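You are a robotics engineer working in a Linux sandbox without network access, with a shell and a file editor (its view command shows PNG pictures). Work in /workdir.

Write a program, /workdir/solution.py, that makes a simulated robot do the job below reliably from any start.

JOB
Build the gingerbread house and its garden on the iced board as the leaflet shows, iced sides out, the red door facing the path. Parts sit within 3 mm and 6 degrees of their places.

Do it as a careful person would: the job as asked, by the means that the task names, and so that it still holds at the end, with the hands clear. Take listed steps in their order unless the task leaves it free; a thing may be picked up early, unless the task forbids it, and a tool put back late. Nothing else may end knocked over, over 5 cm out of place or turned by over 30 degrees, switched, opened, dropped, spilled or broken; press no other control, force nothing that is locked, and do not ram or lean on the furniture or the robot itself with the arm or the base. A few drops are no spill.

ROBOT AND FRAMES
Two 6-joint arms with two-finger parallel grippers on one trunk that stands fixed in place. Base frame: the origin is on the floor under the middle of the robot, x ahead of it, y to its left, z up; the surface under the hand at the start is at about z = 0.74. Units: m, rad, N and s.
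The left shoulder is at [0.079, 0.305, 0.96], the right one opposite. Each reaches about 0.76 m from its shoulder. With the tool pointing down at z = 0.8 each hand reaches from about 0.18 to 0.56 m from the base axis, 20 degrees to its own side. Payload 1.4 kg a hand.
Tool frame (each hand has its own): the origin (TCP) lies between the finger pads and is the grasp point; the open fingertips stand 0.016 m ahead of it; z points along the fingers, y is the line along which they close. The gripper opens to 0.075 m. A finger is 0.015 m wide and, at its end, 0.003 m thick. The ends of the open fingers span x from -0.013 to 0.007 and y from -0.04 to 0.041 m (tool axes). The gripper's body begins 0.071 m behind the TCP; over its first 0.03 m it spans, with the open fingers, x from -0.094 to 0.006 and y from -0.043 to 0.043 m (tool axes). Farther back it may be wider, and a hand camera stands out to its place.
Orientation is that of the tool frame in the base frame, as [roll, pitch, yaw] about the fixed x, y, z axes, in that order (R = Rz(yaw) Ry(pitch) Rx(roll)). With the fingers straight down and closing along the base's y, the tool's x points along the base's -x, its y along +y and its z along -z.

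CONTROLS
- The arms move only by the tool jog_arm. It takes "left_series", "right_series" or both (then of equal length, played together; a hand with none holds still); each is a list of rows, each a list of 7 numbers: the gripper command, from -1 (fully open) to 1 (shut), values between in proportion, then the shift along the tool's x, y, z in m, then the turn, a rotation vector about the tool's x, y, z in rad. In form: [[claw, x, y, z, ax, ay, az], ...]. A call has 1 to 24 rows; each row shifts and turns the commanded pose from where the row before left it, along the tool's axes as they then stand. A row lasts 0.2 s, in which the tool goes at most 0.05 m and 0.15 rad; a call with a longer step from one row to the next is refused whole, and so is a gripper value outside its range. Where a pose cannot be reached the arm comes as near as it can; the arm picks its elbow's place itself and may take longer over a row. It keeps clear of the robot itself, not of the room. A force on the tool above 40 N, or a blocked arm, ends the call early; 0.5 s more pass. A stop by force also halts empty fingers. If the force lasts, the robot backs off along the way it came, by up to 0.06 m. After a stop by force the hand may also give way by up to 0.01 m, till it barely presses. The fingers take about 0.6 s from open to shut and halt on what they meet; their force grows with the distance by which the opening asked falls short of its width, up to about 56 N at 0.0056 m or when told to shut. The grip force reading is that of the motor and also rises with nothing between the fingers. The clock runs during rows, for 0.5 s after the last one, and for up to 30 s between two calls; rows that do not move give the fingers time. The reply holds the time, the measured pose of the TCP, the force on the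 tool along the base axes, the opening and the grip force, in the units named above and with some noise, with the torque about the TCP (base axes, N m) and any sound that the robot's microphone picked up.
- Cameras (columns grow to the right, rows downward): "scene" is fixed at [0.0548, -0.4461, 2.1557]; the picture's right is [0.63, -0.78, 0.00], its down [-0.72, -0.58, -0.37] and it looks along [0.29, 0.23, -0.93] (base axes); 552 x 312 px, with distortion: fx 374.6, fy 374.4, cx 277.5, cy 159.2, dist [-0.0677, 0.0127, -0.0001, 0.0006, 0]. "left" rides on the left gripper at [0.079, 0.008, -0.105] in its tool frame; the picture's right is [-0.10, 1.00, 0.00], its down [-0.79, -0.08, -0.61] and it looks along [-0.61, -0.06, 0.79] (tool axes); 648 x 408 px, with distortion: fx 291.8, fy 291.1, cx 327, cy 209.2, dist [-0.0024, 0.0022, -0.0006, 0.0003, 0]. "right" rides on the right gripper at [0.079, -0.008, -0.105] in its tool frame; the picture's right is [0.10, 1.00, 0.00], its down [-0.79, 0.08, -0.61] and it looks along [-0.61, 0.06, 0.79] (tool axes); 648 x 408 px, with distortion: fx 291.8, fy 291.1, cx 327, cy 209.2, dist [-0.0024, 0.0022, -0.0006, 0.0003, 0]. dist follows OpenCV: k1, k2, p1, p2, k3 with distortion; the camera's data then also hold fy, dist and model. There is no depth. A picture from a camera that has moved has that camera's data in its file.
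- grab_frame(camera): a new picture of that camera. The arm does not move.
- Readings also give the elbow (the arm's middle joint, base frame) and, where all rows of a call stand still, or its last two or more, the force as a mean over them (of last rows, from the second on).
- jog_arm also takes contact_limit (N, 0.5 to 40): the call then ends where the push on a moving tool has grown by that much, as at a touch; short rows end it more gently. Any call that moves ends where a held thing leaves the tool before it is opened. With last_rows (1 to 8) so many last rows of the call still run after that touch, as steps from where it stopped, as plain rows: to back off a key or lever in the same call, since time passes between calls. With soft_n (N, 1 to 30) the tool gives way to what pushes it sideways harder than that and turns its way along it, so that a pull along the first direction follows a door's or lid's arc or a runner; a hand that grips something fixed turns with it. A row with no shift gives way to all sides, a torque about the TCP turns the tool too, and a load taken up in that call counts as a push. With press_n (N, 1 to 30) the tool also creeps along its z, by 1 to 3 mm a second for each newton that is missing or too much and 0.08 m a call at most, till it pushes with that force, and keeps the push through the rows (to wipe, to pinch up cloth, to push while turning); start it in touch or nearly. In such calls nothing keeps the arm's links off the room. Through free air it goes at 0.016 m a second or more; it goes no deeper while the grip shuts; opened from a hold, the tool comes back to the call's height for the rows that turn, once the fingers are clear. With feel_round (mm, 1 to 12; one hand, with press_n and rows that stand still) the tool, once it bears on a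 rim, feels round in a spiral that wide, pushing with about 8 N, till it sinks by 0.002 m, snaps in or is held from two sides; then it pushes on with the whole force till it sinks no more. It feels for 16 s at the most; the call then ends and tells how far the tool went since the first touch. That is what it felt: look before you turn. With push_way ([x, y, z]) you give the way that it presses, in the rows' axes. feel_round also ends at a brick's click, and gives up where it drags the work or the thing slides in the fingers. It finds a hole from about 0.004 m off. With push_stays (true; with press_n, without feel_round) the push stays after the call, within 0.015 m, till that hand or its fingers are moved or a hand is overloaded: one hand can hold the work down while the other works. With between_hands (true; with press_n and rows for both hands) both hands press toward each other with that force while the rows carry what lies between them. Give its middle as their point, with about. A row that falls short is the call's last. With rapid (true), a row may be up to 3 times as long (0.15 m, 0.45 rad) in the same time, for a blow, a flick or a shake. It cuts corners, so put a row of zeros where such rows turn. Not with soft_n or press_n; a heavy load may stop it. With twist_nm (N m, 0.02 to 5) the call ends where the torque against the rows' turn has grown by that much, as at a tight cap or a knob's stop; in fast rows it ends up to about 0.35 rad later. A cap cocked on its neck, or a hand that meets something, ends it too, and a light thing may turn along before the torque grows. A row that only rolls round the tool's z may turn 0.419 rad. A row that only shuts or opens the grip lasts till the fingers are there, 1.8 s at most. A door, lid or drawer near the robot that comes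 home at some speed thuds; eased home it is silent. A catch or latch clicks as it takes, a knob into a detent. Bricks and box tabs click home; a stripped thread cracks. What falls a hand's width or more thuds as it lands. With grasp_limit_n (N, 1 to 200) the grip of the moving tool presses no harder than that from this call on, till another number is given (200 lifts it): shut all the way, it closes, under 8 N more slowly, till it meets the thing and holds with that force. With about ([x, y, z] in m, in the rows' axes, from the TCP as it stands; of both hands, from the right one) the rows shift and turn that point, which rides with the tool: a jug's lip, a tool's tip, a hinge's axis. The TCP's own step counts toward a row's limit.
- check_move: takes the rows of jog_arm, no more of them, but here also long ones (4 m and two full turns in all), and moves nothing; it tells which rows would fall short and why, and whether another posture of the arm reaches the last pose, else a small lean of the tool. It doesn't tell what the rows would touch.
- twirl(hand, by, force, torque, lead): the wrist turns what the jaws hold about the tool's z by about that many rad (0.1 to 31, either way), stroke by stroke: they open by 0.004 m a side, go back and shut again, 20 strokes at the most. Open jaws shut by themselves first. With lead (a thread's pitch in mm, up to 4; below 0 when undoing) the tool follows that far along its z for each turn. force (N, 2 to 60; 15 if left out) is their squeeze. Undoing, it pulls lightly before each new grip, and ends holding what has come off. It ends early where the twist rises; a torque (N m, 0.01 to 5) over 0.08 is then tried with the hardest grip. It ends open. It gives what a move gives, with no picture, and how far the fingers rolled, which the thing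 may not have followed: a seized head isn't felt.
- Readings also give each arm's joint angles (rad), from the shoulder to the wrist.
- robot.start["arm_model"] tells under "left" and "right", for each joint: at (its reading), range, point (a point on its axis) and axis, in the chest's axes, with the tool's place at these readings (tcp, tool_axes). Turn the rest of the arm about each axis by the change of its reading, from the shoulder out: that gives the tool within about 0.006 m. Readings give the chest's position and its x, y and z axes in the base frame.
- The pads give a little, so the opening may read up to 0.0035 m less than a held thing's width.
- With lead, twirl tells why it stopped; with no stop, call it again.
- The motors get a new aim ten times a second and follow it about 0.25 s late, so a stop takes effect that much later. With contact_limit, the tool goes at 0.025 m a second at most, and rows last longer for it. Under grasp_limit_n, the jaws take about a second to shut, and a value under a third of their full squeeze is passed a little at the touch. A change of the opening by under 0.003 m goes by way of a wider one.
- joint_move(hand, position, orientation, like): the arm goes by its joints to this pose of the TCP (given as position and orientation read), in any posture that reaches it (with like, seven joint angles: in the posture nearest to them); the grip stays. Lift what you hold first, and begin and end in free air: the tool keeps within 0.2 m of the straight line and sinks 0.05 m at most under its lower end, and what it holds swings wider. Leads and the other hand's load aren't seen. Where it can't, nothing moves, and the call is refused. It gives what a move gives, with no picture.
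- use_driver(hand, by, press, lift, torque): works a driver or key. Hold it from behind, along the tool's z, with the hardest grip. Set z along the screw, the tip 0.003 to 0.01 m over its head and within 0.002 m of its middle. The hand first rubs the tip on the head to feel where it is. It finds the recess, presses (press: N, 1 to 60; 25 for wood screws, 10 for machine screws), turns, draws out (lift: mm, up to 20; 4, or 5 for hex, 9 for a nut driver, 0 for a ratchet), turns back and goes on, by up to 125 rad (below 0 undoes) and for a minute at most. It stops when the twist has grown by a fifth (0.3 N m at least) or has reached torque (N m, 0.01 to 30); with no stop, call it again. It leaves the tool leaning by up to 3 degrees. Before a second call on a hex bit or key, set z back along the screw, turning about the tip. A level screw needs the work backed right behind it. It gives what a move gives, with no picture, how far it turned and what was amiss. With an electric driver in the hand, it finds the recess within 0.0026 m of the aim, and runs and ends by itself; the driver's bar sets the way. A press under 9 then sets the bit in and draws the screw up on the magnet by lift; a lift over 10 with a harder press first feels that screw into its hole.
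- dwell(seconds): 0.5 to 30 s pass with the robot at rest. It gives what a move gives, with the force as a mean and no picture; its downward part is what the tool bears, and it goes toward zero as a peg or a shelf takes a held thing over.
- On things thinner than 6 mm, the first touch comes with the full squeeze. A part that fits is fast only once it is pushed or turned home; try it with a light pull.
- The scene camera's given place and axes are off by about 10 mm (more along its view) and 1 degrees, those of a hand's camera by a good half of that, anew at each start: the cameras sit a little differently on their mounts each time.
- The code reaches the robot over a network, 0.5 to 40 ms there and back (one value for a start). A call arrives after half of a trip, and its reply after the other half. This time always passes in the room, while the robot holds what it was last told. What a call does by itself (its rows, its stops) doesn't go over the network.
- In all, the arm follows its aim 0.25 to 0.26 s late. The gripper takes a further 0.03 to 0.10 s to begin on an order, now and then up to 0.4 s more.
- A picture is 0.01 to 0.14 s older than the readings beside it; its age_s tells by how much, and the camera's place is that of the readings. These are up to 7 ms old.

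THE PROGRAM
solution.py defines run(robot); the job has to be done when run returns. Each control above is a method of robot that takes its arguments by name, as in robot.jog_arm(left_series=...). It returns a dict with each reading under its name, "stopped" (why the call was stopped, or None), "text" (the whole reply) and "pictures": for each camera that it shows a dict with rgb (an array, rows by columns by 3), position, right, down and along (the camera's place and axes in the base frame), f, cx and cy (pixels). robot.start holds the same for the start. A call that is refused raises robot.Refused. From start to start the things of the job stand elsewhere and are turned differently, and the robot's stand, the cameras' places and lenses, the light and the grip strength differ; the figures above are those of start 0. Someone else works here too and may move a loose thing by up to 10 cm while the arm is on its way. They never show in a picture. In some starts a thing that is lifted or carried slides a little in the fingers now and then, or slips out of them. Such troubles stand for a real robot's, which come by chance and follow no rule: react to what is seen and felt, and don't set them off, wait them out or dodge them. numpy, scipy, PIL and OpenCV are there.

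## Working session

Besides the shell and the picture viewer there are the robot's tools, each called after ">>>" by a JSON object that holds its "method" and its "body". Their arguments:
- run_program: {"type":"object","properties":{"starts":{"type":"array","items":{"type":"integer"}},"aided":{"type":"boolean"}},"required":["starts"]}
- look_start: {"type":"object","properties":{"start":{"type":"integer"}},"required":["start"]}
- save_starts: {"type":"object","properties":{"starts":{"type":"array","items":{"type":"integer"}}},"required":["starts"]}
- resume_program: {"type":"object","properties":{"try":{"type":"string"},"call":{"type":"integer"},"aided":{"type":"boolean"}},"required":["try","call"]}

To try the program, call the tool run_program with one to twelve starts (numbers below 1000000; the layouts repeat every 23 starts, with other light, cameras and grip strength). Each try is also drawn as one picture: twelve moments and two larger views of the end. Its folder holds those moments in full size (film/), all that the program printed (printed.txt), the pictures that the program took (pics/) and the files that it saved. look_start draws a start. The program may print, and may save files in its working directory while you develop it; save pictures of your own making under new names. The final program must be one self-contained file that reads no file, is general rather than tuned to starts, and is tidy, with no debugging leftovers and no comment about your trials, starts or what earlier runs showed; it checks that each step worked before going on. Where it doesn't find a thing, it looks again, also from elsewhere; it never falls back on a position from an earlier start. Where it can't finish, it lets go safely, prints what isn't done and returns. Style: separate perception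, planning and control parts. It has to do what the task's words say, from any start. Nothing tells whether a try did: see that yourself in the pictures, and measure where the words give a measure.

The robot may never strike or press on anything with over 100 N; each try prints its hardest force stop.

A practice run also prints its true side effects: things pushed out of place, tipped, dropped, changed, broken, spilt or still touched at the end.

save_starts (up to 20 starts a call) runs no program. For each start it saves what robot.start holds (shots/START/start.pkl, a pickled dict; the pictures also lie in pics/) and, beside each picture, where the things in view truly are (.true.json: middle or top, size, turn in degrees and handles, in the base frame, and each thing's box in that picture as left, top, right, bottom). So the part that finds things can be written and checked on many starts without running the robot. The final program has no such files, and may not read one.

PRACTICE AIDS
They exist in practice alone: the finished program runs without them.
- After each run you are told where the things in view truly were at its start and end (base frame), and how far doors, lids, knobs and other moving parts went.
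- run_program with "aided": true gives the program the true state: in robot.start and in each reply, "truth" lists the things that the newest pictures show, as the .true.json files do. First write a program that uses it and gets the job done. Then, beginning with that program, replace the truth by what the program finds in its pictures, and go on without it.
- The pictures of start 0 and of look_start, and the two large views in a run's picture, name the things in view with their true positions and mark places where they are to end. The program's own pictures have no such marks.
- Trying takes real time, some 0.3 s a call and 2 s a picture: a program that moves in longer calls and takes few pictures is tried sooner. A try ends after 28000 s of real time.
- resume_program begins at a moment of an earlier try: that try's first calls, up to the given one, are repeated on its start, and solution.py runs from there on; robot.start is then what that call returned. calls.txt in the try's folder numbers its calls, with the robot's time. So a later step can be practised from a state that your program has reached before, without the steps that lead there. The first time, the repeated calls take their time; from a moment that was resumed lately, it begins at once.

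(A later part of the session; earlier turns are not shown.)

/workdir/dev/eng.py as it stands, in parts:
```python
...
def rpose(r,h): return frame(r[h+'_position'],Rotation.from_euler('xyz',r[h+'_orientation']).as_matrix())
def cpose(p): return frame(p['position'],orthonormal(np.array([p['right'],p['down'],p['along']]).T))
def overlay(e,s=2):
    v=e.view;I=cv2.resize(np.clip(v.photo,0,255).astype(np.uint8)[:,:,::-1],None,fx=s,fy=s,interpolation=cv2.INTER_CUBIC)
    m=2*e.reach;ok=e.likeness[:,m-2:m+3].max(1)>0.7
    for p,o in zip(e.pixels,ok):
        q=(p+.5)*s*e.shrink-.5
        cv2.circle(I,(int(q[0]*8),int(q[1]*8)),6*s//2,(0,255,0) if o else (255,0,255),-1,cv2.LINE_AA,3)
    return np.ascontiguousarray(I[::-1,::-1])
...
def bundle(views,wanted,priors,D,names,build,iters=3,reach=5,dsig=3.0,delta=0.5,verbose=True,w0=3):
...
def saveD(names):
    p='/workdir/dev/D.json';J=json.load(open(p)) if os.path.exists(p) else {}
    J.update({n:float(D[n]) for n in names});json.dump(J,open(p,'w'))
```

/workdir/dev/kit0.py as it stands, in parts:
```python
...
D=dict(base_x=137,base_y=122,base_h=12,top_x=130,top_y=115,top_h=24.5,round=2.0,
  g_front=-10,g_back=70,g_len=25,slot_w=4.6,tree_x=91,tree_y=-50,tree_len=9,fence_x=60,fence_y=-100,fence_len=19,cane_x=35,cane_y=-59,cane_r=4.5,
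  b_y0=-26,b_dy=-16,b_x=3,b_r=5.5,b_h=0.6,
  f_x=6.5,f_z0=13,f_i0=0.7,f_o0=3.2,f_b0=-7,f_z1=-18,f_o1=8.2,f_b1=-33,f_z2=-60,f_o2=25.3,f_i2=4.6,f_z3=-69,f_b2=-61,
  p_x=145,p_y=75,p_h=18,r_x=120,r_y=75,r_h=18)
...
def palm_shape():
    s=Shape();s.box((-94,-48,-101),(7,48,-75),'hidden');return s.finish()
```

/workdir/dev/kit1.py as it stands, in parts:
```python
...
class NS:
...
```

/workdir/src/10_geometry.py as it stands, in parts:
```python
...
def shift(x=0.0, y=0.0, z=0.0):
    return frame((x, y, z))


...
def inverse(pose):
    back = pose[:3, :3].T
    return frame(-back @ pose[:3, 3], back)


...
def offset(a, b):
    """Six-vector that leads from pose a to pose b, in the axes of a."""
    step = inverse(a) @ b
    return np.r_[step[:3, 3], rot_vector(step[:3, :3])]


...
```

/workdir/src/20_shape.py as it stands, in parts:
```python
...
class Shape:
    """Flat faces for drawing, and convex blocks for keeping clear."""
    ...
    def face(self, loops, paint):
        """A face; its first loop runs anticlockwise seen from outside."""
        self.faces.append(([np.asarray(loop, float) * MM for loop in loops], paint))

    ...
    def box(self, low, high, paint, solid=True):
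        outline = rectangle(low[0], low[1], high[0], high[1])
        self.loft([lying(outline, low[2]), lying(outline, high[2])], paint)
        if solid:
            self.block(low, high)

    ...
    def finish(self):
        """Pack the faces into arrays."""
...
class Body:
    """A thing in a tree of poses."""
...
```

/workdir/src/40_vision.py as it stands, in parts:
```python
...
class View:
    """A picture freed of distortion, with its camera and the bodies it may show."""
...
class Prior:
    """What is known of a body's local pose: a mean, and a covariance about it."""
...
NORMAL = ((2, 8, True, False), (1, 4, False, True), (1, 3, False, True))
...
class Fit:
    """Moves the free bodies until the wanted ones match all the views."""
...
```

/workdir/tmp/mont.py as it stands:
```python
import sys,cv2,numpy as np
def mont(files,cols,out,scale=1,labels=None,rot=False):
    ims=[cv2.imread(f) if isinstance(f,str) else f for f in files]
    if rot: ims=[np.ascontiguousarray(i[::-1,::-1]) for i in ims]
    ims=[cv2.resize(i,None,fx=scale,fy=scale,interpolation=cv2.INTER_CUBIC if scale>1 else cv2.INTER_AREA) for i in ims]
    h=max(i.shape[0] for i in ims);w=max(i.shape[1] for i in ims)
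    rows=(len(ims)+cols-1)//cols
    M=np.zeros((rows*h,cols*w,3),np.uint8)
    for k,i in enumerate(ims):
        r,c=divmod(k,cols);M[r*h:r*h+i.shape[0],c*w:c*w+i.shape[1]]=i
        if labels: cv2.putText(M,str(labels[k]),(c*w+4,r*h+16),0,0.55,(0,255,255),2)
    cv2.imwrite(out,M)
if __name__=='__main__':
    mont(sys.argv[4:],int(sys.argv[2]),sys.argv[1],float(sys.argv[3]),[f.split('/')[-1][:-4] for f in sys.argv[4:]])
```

View /workdir/tmp/b.png

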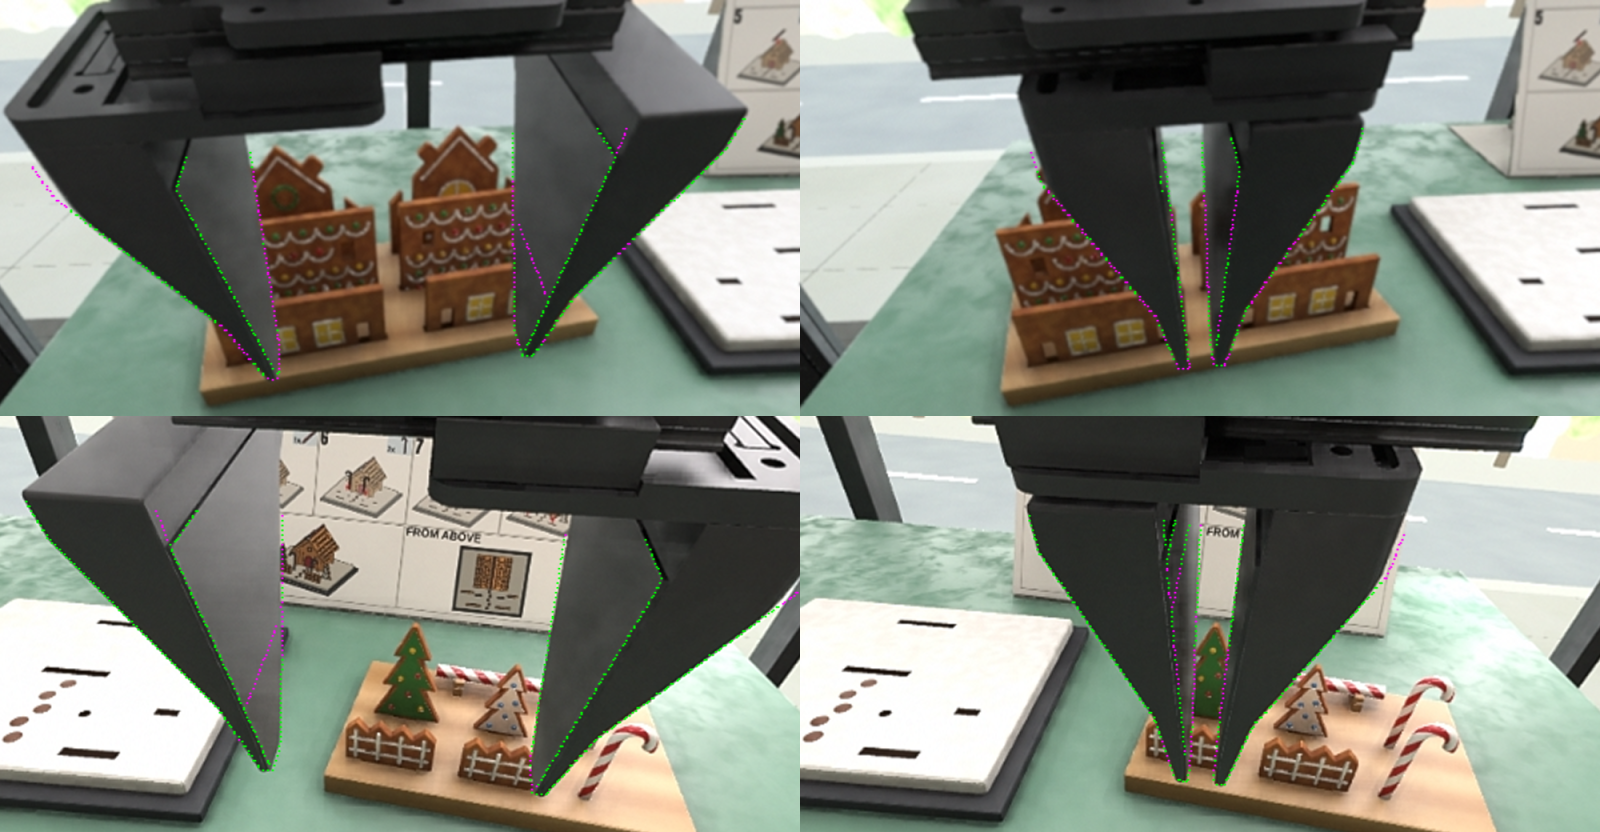

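```bash
cd /workdir; cat >> dev/kit1.py <<'EOF'
FD=dict(f_x=6.5,f_z0=13,f_i0=0.5,f_i2=3.5,f_o0=3.2,f_o1=8.2,f_o2=15.5,f_o3=20,f_z1=-18,f_b0=-7,f_b1=-31,f_b2=-52,f_b3=-75)
D.update(FD)
def finger_shape(D,side,paint='metal'):
    d=NS(D);s=Shape()
    z=np.array([-47,-35,d.f_z1,d.f_z0]);inner=np.interp(z,(-47,d.f_z0),(d.f_i2,d.f_i0));outer=np.array([d.f_o3,d.f_o2,d.f_o1,d.f_o0]);back=np.array([d.f_b3,d.f_b2,d.f_b1,d.f_b0]);front=z*0+d.f_x
    A,B,C,E=[np.c_[x,side*y,z] for x,y in ((front,inner),(front,outer),(back,outer),(back,inner))]
    faces=[np.r_[B,A[::-1]],np.r_[A,E[::-1]],[A[-1],B[-1],C[-1],E[-1]]]
    for a,b in ((C,B),(E,C)): faces+=[[a[i],a[i+1],b[i+1],b[i]] for i in range(3)]
    for f in faces: s.face([np.array(f)[::side]],paint)
    s.box((-94,min(2*side,27*side),-69),(7,max(2*side,27*side),-47),'hidden')
    s.box((-94,min(-34*side,28*side),-77),(7,max(-34*side,28*side),-68),'hidden')
    return s.finish()
EOF
cat > tmp/t10.py <<'EOF'
exec(open('/workdir/dev/eng.py').read())
THICK=6.7
log,pics=pickle.load(open('runs/006_start2/log.pkl','rb'))
V=[];pri={};FF=[];cams={}
SH={s:finger_shape(D,s) for s in (1,-1)}
for n in [2]+list(range(3,23)):
  st=pickle.load(open(f'shots/{n}/start.pkl','rb'))
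  for h in ('left','right'):
    M0=inverse(rpose(st,h))@cpose(st['pictures'][h])
    tool=Body('tool',palm_shape(),None,rpose(st,h));cam=Body('cam',None,tool,M0.copy());cams[n,h]=cam;pri[cam]=Prior(M0,[.003]*3+[.01]*3)
    L=[(st['pictures'][h],st[h+'_grip_width'])]+([(pics[k]['pic'],pics[k]['r'][h+'_grip_width']) for k in range(30,40) if pics[k]['h']==h] if n==2 else [])
    for p,w in L:
        F=[Body('f',SH[s],tool,shift(y=s*w/2)) for s in (1,-1)];FF+=list(zip(F,(1,-1)))
        V.append(View(p,cam,[tool]+F))
    f=Fit(V[-len(L):],[f for f,_ in FF],{cam:pri[cam]},NORMAL)
def build(D):
    SH={s:finger_shape(D,s) for s in (1,-1)}
    for f,s in FF: f.shape=SH[s]
names=list(FD)
E=bundle(V,[f for f,_ in FF],pri,D,names,build,iters=4,reach=5,dsig=3,delta=0.4);saveD(names)
for h in ('left','right'):
    X=np.array([offset(pri[c].mean,c.local)*1e3 for k,c in cams.items() if k[1]==h]);print(h,X.mean(0),X.std(0));print(X[:6])
mont([overlay(E[k],2)[:520,150:1150] for k in (1,4,7,10,14,19)],2,'tmp/b.png',0.8)
EOF
time python3 tmp/t10.py
```

```text
it 0 n 14984 inl 0.73 rms 0.316
it 1 n 15678 inl 0.77 rms 0.265
it 2 n 16793 inl 0.71 rms 0.277
it 3 n 17612 inl 0.66 rms 0.298
f_x=10.33(0.04), f_z0=11.26(0.05), f_i0=1.02(0.02), f_i2=4.28(0.03), f_o0=3.38(0.04), f_o1=8.63(0.03), f_o2=15.90(0.04), f_o3=20.69(0.05), f_z1=-17.73(0.05), f_b0=-4.14(0.08), f_b1=-32.32(0.06), f_b2=-47.37(0.09), f_b3=-69.70(1.33)
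left [ 0.28 -0.34 -6.95  7.22  0.64  1.75] [2.65 3.31 5.31 6.26 5.8  6.47]
[[ -0.6   -0.26 -10.01   7.27  18.05  11.4 ]
 [ -2.74  -6.21  -9.16   1.09   0.15  -0.54]
 [  6.15  -1.81  -7.91   2.11  -2.22 -14.39]
 [ -0.68  -2.38  -7.01   4.72  -8.1    1.16]
 [ -2.05  -1.85  -4.75  22.22 -10.18   8.15]
 [ -5.37  -0.42  -2.75   3.32  -8.     5.95]]
right [-0.12  0.13 -8.17  8.46  1.85 -1.78] [2.48 2.63 6.16 5.7  4.93 7.05]
[[  3.39  -2.38   0.08   4.18  -8.15  -8.06]
 [  0.47  -4.21 -13.49  10.3    7.99  -2.16]
 [ -3.79   3.03  -7.15  -4.89   4.31   0.04]
 [ -1.02   0.27  -6.67   4.44   1.78  -2.11]
 [  0.22   4.37  -2.36   5.7   -0.93  -3.45]
 [ -2.06  -1.85   1.67   4.65   2.36  -6.08]]
real	1m15.172s
user	1m13.596s
sys	0m4.753s
```

View /workdir/tmp/b.png

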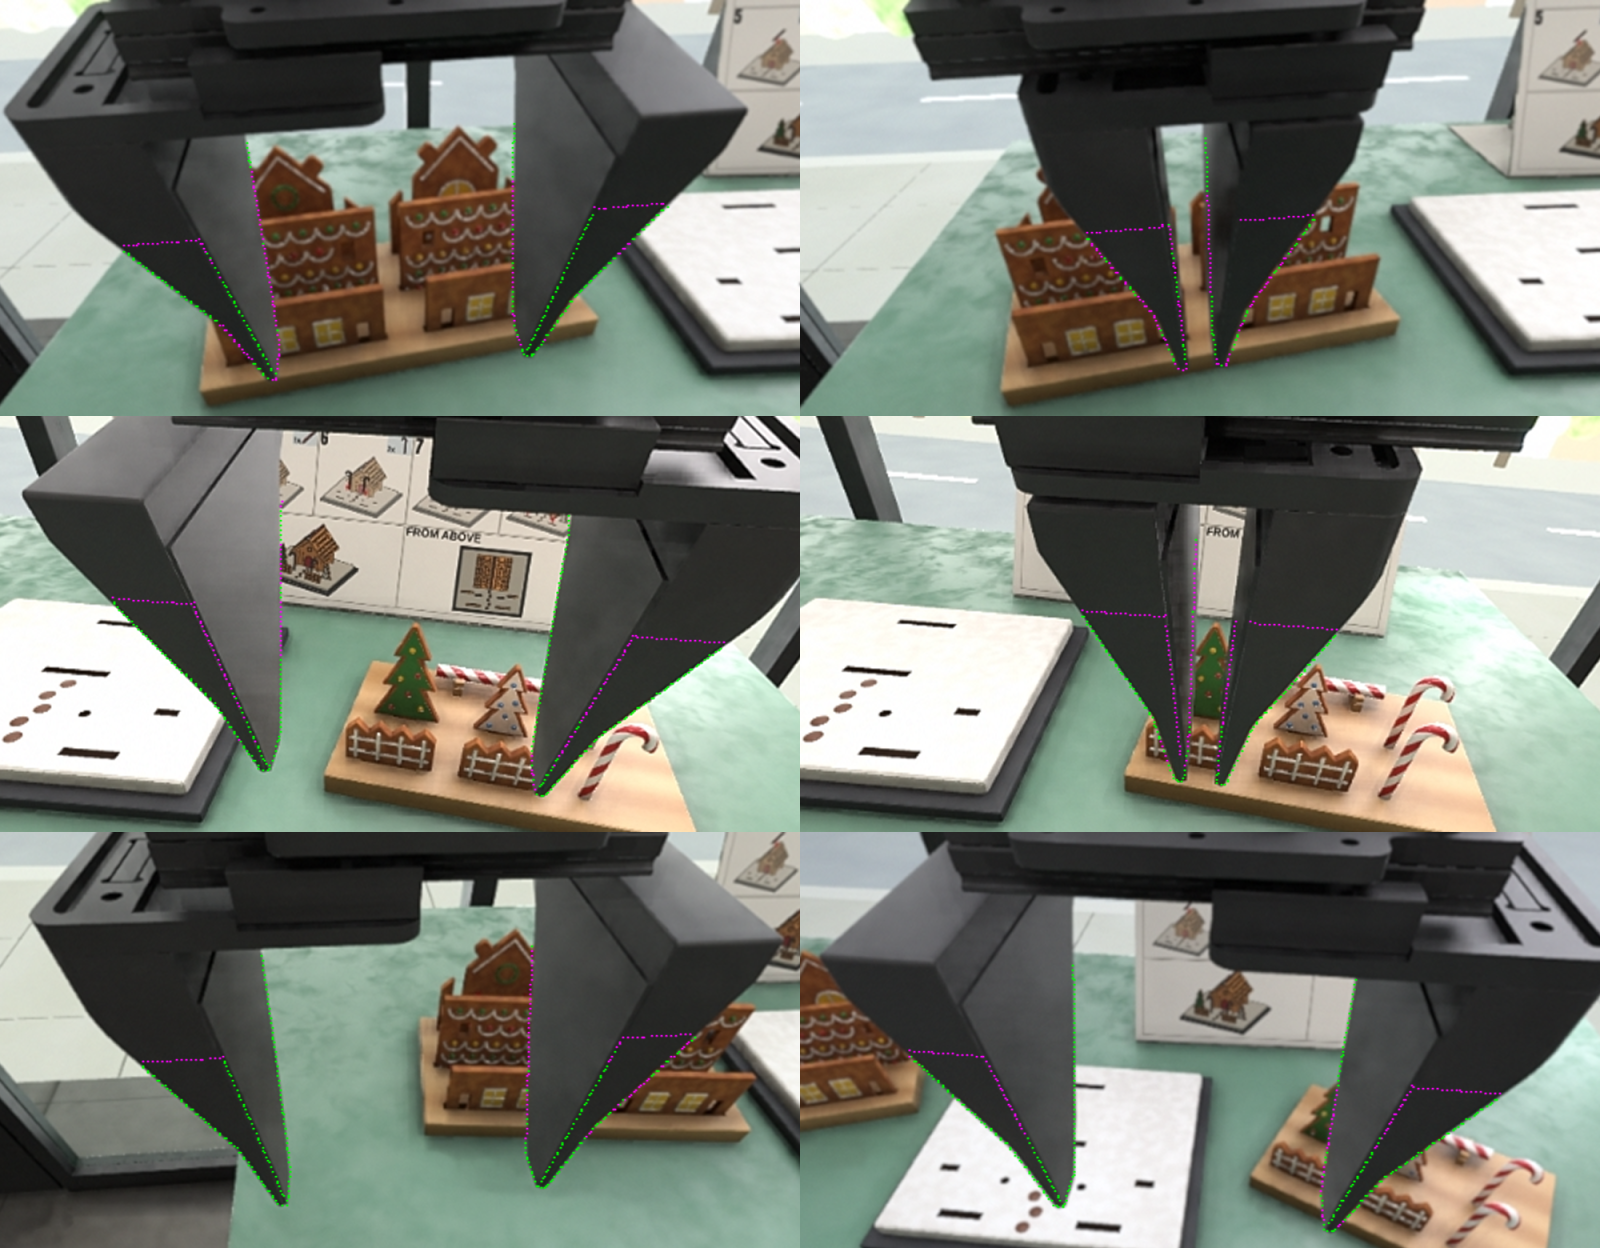

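```bash
cd /workdir; ls; ls dev src tmp runs; wc -l src/* dev/*.py; cat dev/D.json
```

```text
dev
pics
runs
shots
solution.py
src
start0
tmp
dev:
D.json
base.py
bot.py
eng.py
ex1.py
ex2.py
ex3.py
ex4.py
kit0.py
kit1.py
plot.py
view.py

runs:
002_start1
004_start2
005_start2
006_start2
007_start2
007_start25

src:
10_geometry.py
20_shape.py
40_vision.py

tmp:
a.png
b.png
bb.py
c.png
fix.pkl
lp.pkl
mont.py
rp.pkl
t.py
t10.py
t2.py
t3.py
t4.py
t5.py
t6.py
t7.py
t8.py
t9.py
   72 src/10_geometry.py
  184 src/20_shape.py
  331 src/40_vision.py
   89 dev/base.py
   30 dev/bot.py
   83 dev/eng.py
   25 dev/ex1.py
   52 dev/ex2.py
   70 dev/ex3.py
   14 dev/ex4.py
   33 dev/kit0.py
   99 dev/kit1.py
   19 dev/plot.py
   12 dev/view.py
 1113 total
{"THICK": 6.7, "pw": 1.6191805568697566, "ph": 1.6006331372764062, "sr": 2.374504103162846, "sh": 2.2264579201741137, "G_apex": 107.8213708393853, "G_w": 57.75769476017465, "G_n0": 37.44773706942994, "G_n1": 47.12797390420761, "G_nz": 28.776796259971672, "G_tab": 30.59439938518371, "G_tw": 6.550841432119952, "G_tw2": 5.320266281453185, "G_th": 11.526675847424077, "G_lx": 31.412570803875045, "G_lz": 69.29502366071465, "G_la": 100.47599798401738, "G_dw": 13.00942723167098, "G_dz": 29.895179081524503, "G_wz": 68.3528660470313, "G_wr": 9.036238151783996, "G_sx": 23.47290322602511, "G_s0": 9.972579951306837, "G_sd": 11.90262320832401, "G_kx": 7.046604552406704, "G_kz": 19.34237154153396, "G_oz": 48.053603586224604, "G_or": 16.076566220482455, "G_dotz": 13.739510505251179, "G_dotx": 12.112520205198562, "W_w": 55.896323614404515, "W_n0": 35.64220166365002, "W_n1": 44.931817781469064, "W_nz": 31.489925488803, "W_cx": 16.14442822768888, "W_cz": 28.01291154870105, "W_a": 8.877461095575125, "W_b": 9.830548255125649, "W_pw": 2.069449071519492, "R_x0":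 35.22871082730184, "R_x1": 45.33096653200883, "R_z0": 49.19821465055893, "R_z1": 65.57426755262432, "R_p": 19.16068926876402, "R_r": 9.855273537694384, "R_rz": 10.034697730696486, "R_a0": 79.68917337529525, "R_a1": 62.56341391905303, "R_a2": 44.53006239218777, "R_a3": 29.62666055679453, "R_a4": 15.189356707483231, "R_s": -2.2289448940742367, "p_x": 145, "p_y": 75, "p_h": 18, "p_r": 0.5, "top_x": 125, "top_y": 110, "top_h": 25, "g_front": -4.7, "g_back": 75.8, "g_len": 25.8, "slot_w": 3.82, "tree_x": 88.6, "tree_y": -45, "tree_len": 8.5, "fence_x": 58.25, "fence_y": -92.3, "fence_len": 18.6, "cane_x": 34.25, "cane_y": -54.05, "cane_r": 4.13, "b_y0": -21, "b_dy": -15.57, "b_r": 5.8, "b_h": 0.4, "round": 1.55, "b_x": 3.0, "T_w0": 26.391880709089584, "T_x1": 10.336844417988361, "T_z1": 29.109931895620626, "T_w1": 20.111959526834593, "T_x2": 6.034654064946789, "T_z2": 54.12739279881988, "T_w2": 13.215293932898552, "T_h": 78.40574030727664, "T_in": 1.630644460557828, "S_w0": 20.66873715274192, "S_x1": 8.297172888701784, "S_z1": 21.43056615108825, "S_w1": 15.89453551671188, "S_x2": 4.859711092866606, "S_z2": 39.9513000788254, "S_w2": 10.42669863220267, "S_h": 57.83376814692299, "F_z": 24.640212852527394, "F_h": 32.34964275968206, "F_r0": 8.72593568264475, "F_r1": 19.81409951324607, "F_rx": 27.221984706071346, "F_p0": 3.675268438640348, "F_p1": 28.5, "F_px": 7.556121284829513, "T_dx0": -0.11507469837015384, "T_dz0": 60.498389791489835, "T_dx1": 5.817342301024405, "T_dz1": 40.83176650842721, "T_dx2": -6.7287654993541635, "T_dz2": 35.99021628638982, "T_dx3": -0.05420627527850766, "T_dz3": 23.514716923280933, "T_dx4": 10.565886145451298, "T_dz4": 11.64474008295248, "T_dx5": -11.88994227999692, "T_dz5": 9.514027329788378, "S_dx0": 0.041624887229262275, "S_dz0": 45.32447385612782, "S_dx1":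 4.693882751252537, "S_dz1": 30.858912209402437, "S_dx2": -5.400116898768795, "S_dz2": 27.309143780883133, "S_dx3": -0.010117021191821559, "S_dz3": 18.154896947740905, "S_dx4": 8.466439834853933, "S_dz4": 9.253766814906042, "S_dx5": -9.655005271599306, "S_dz5": 7.487219208054607, "T_sr": 2.3056658862939923, "T_tip": 1.4392071152569914, "C_r": 3.85, "C_R": 10.059226886019127, "C_z": 52.11315518569532, "C_end": 50.223396811337835, "C_ph": 16.307406284780765, "K_r": 5.4, "K_l": 60, "K_ph": 17.2, "K_s": 9.160043272142603, "STRIPE": 9.20918176555851, "r_x": 120, "r_y": 75, "f_x": 10.331834942584322, "f_z0": 11.256122733143451, "f_i0": 1.015230576333875, "f_i2": 4.278712570955865, "f_o0": 3.382523892631821, "f_o1": 8.633763840925177, "f_o2": 15.895962899897137, "f_o3": 20.691115809874308, "f_z1": -17.72934433581469, "f_b0": -4.137160518455022, "f_b1": -32.319689501195406, "f_b2": -47.368072669288146, "f_b3": -69.7020834839422}
```

```bash
cd /workdir; cat src/10_geometry.py src/20_shape.py
```

```text
import itertools

import cv2
import numpy as np
from scipy.spatial.transform import Rotation

# ============================================================================
# Geometry
# ============================================================================

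MM = 1e-3
DEG = np.pi / 180
TABLE_Z = 0.74


def rot(vector):
    """Rotation matrix of a rotation vector."""
    return cv2.Rodrigues(np.asarray(vector, float))[0]


def rot_vector(matrix):
    return Rotation.from_matrix(matrix).as_rotvec()


def frame(position=(0, 0, 0), rotation=None):
    pose = np.eye(4)
    pose[:3, 3] = position
    if rotation is not None:
        pose[:3, :3] = rotation
    return pose


def shift(x=0.0, y=0.0, z=0.0):
    return frame((x, y, z))


def turn(x=0.0, y=0.0, z=0.0):
    return frame(rotation=rot((x, y, z)))


def inverse(pose):
    back = pose[:3, :3].T
    return frame(-back @ pose[:3, 3], back)


def apply(pose, points):
    return np.asarray(points) @ pose[:3, :3].T + pose[:3, 3]


def nudge(step):
    """Pose of a six-vector: shift, then rotation vector."""
    return frame(step[:3], rot(step[3:]))


def offset(a, b):
    """Six-vector that leads from pose a to pose b, in the axes of a."""
    step = inverse(a) @ b
    return np.r_[step[:3, 3], rot_vector(step[:3, :3])]


def orthonormal(matrix):
    u, _, vt = np.linalg.svd(matrix)
    return u @ vt


def heading(pose):
    return np.arctan2(pose[1, 0], pose[0, 0])


def norm(vector):
    return float(np.linalg.norm(vector))


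# ============================================================================
# Shapes: faceted models, given in millimetres
# ============================================================================

PAINT = {  # colour under full light, RGB
    "dough": (165, 95, 52), "icing": (215, 202, 190), "red": (165, 38, 34),
    "green": (66, 112, 52), "yellow": (205, 155, 48), "blue": (85, 125, 170),
    "pane": (228, 175, 55), "snow": (232, 228, 224), "hole": (35, 25, 22),
    "button": (140, 100, 85), "slate": (62, 62, 68), "wood": (195, 150, 105),
    "metal": (72, 72, 72), "table": (120, 155, 136), "hidden": (90, 90, 90)}


def rectangle(x0, y0, x1, y1):
    return np.array([(x0, y0), (x1, y0), (x1, y1), (x0, y1)], float)


def arc(x, y, rx, ry=None, start=0, stop=360, count=10):
    closed = stop - start == 360
    angle = np.linspace(start, stop, count, endpoint=not closed) * DEG
    return np.c_[x + rx * np.cos(angle), y + (ry or rx) * np.sin(angle)]


def ribbon(line, width):
    """Outline of a stroke along a polyline."""
    line = np.asarray(line, float)
    steps = np.diff(line, axis=0)
    steps /= np.linalg.norm(steps, axis=1, keepdims=True)
    along = (np.r_[steps[:1], steps] + np.r_[steps, steps[-1:]]) / 2
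    along /= np.sum(along ** 2, axis=1, keepdims=True)
    side = along[:, ::-1] * (width / 2, -width / 2)
    return np.r_[line + side, (line - side)[::-1]]


def mirrored(half):
    """Full outline from its right half, listed from bottom to top."""
    half = np.asarray(half, float)
    return np.r_[half, (half[half[:, 0] > 0] * (-1, 1))[::-1]]


def anticlockwise(loop):
    loop = np.asarray(loop, float)
    ahead = np.roll(loop, -1, axis=0)
    area = np.sum(loop[:, 0] * ahead[:, 1] - loop[:, 1] * ahead[:, 0])
    return loop if area > 0 else loop[::-1]


def cut(polygon, level, sign):
    """The part of a polygon whose last coordinate lies to one side of a level."""
    kept = []
    for a, b in zip(polygon, np.roll(polygon, -1, axis=0)):
        over_a, over_b = sign * (a[-1] - level), sign * (b[-1] - level)
        if over_a >= 0:
            kept.append(a)
        if over_a * over_b < 0:
            kept.append(a + (b - a) * over_a / (over_a - over_b))
    return np.array(kept)


class Shape:
    """Flat faces for drawing, and convex blocks for keeping clear."""

    def __init__(self):
        self.faces = []
        self.blocks = []

    def face(self, loops, paint):
        """A face; its first loop runs anticlockwise seen from outside."""
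        self.faces.append(([np.asarray(loop, float) * MM for loop in loops], paint))

    def loft(self, rings, paint, caps=True):
        """Skin over rings of points; paint may depend on ring and corner."""
        for level, (low, high) in enumerate(zip(rings, rings[1:])):
            for i in range(len(low)):
                j = (i + 1) % len(low)
                colour = paint(level, i) if callable(paint) else paint
                self.face([[low[i], low[j], high[j], high[i]]], colour)
        if caps:
            colour = paint(0, 0) if callable(paint) else paint
            self.face([rings[0][::-1]], colour)
            self.face([rings[-1]], colour)

    def box(self, low, high, paint, solid=True):
        outline = rectangle(low[0], low[1], high[0], high[1])
        self.loft([lying(outline, low[2]), lying(outline, high[2])], paint)
        if solid:
            self.block(low, high)

    def block(self, low, high, lean=0.0):
        """A box to keep clear of, leaning about the y axis."""
        low, high = np.array(low) * MM, np.array(high) * MM
        self.blocks.append((turn(y=lean) @ frame((low + high) / 2), (high - low) / 2))

    def panel(self, outline, holes=()):
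        """A biscuit that stands in the x-z plane; its iced side faces -y."""
        loops = [anticlockwise(outline)] + [anticlockwise(h)[::-1] for h in holes]
        for loop in loops:
            self.loft([standing(loop, THICK / 2), standing(loop, -THICK / 2)], "dough", caps=False)
        self.face([standing(loop, -THICK / 2) for loop in loops], "dough")
        self.face([standing(loop, THICK / 2)[::-1] for loop in loops], "dough")

    def ice(self, outline, paint, height=0.4):
        """A flat patch of icing on a biscuit."""
        self.face([standing(anticlockwise(outline), -THICK / 2 - height)], paint)

    def pipe(self, line, width, height, paint="icing"):
        """A raised line of icing on a biscuit."""
        count = len(line)
        foot = standing(ribbon(line, width), -THICK / 2)
        crest = standing(ribbon(line, 0.55 * width), -THICK / 2 - height)
        rings = [(foot[-1 - i], crest[-1 - i], crest[i], foot[i]) for i in range(count)]
        for near, far in zip(rings, rings[1:]):
            for i in range(3):
                self.face([[near[i], near[i + 1], far[i + 1], far[i]]], paint)

    def sweet(self, x, z, paint, radius, height):
        """A round sweet on a biscuit."""
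        self.loft([standing(arc(x, z, r * radius, count=8), -THICK / 2 - h * height)
                   for r, h in ((1.03, 0), (0.9, 0.55), (0.5, 0.95))], paint)

    def candy(self, centres, sides, radius, phase):
        """A red and white twisted rod along a line in the x-z plane."""
        angle = np.linspace(0, 2 * np.pi, 13)
        steps = np.linalg.norm(np.diff(centres, axis=0), axis=1)
        grid = []
        for centre, side, run in zip(centres, sides, np.r_[0, np.cumsum(steps)]):
            ring = np.outer(np.cos(angle), side) + np.outer(np.sin(angle), (0, 1, 0))
            grid.append(np.c_[centre + 1.012 * radius * ring, (run + phase) / STRIPE - 2 * angle / np.pi])
        for low, high in zip(grid, grid[1:]):
            for i in range(12):
                quad = np.array([low[i], low[i + 1], high[i + 1], high[i]])
                for band in range(int(np.floor(quad[:, 3].min())), int(np.ceil(quad[:, 3].max()))):
                    strip = cut(cut(quad, band, 1), band + 1, -1)
                    if len(strip) > 2:
                        self.face([strip[:, :3]], "red" if band % 2 else "icing")
        self.face([grid[0][:0:-1, :3]], "icing")
        self.face([grid[-1][1:, :3]], "icing")

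    def finish(self):
        """Pack the faces into arrays."""
        starts, ends, owners, normals, centres = [], [], [], [], []
        for index, (loops, _) in enumerate(self.faces):
            for loop in loops:
                starts.append(loop)
                ends.append(np.roll(loop, -1, axis=0))
                owners.append(np.full(len(loop), index))
            normal = np.cross(loops[0], np.roll(loops[0], -1, axis=0)).sum(axis=0)
            normals.append(normal / (norm(normal) + 1e-15))
            centres.append(loops[0].mean(axis=0))
        self.starts, self.ends = np.concatenate(starts), np.concatenate(ends)
        self.owners = np.concatenate(owners)
        self.normals, self.centres = np.array(normals), np.array(centres)
        self.paints = np.array([list(PAINT).index(paint) for _, paint in self.faces])
        return self


def lying(outline, z):
    return np.c_[outline, np.full(len(outline), float(z))]


def standing(outline, y):
    return np.c_[outline[:, 0], np.full(len(outline), float(y)), outline[:, 1]]


class Body:
    """A thing in a tree of poses."""

    def __init__(self, name, shape=None, parent=None, local=None):
        self.name, self.shape, self.parent = name, shape, parent
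        self.local = np.eye(4) if local is None else local

    @property
    def pose(self):
        return self.local if self.parent is None else self.parent.pose @ self.local

    def rides_on(self, other):
        return self is other or (self.parent is not None and self.parent.rides_on(other))

    def attach(self, parent):
        """Hang the body on another parent without moving it."""
        pose = self.pose
        self.parent = parent
        self.local = pose if parent is None else inverse(parent.pose) @ pose
```

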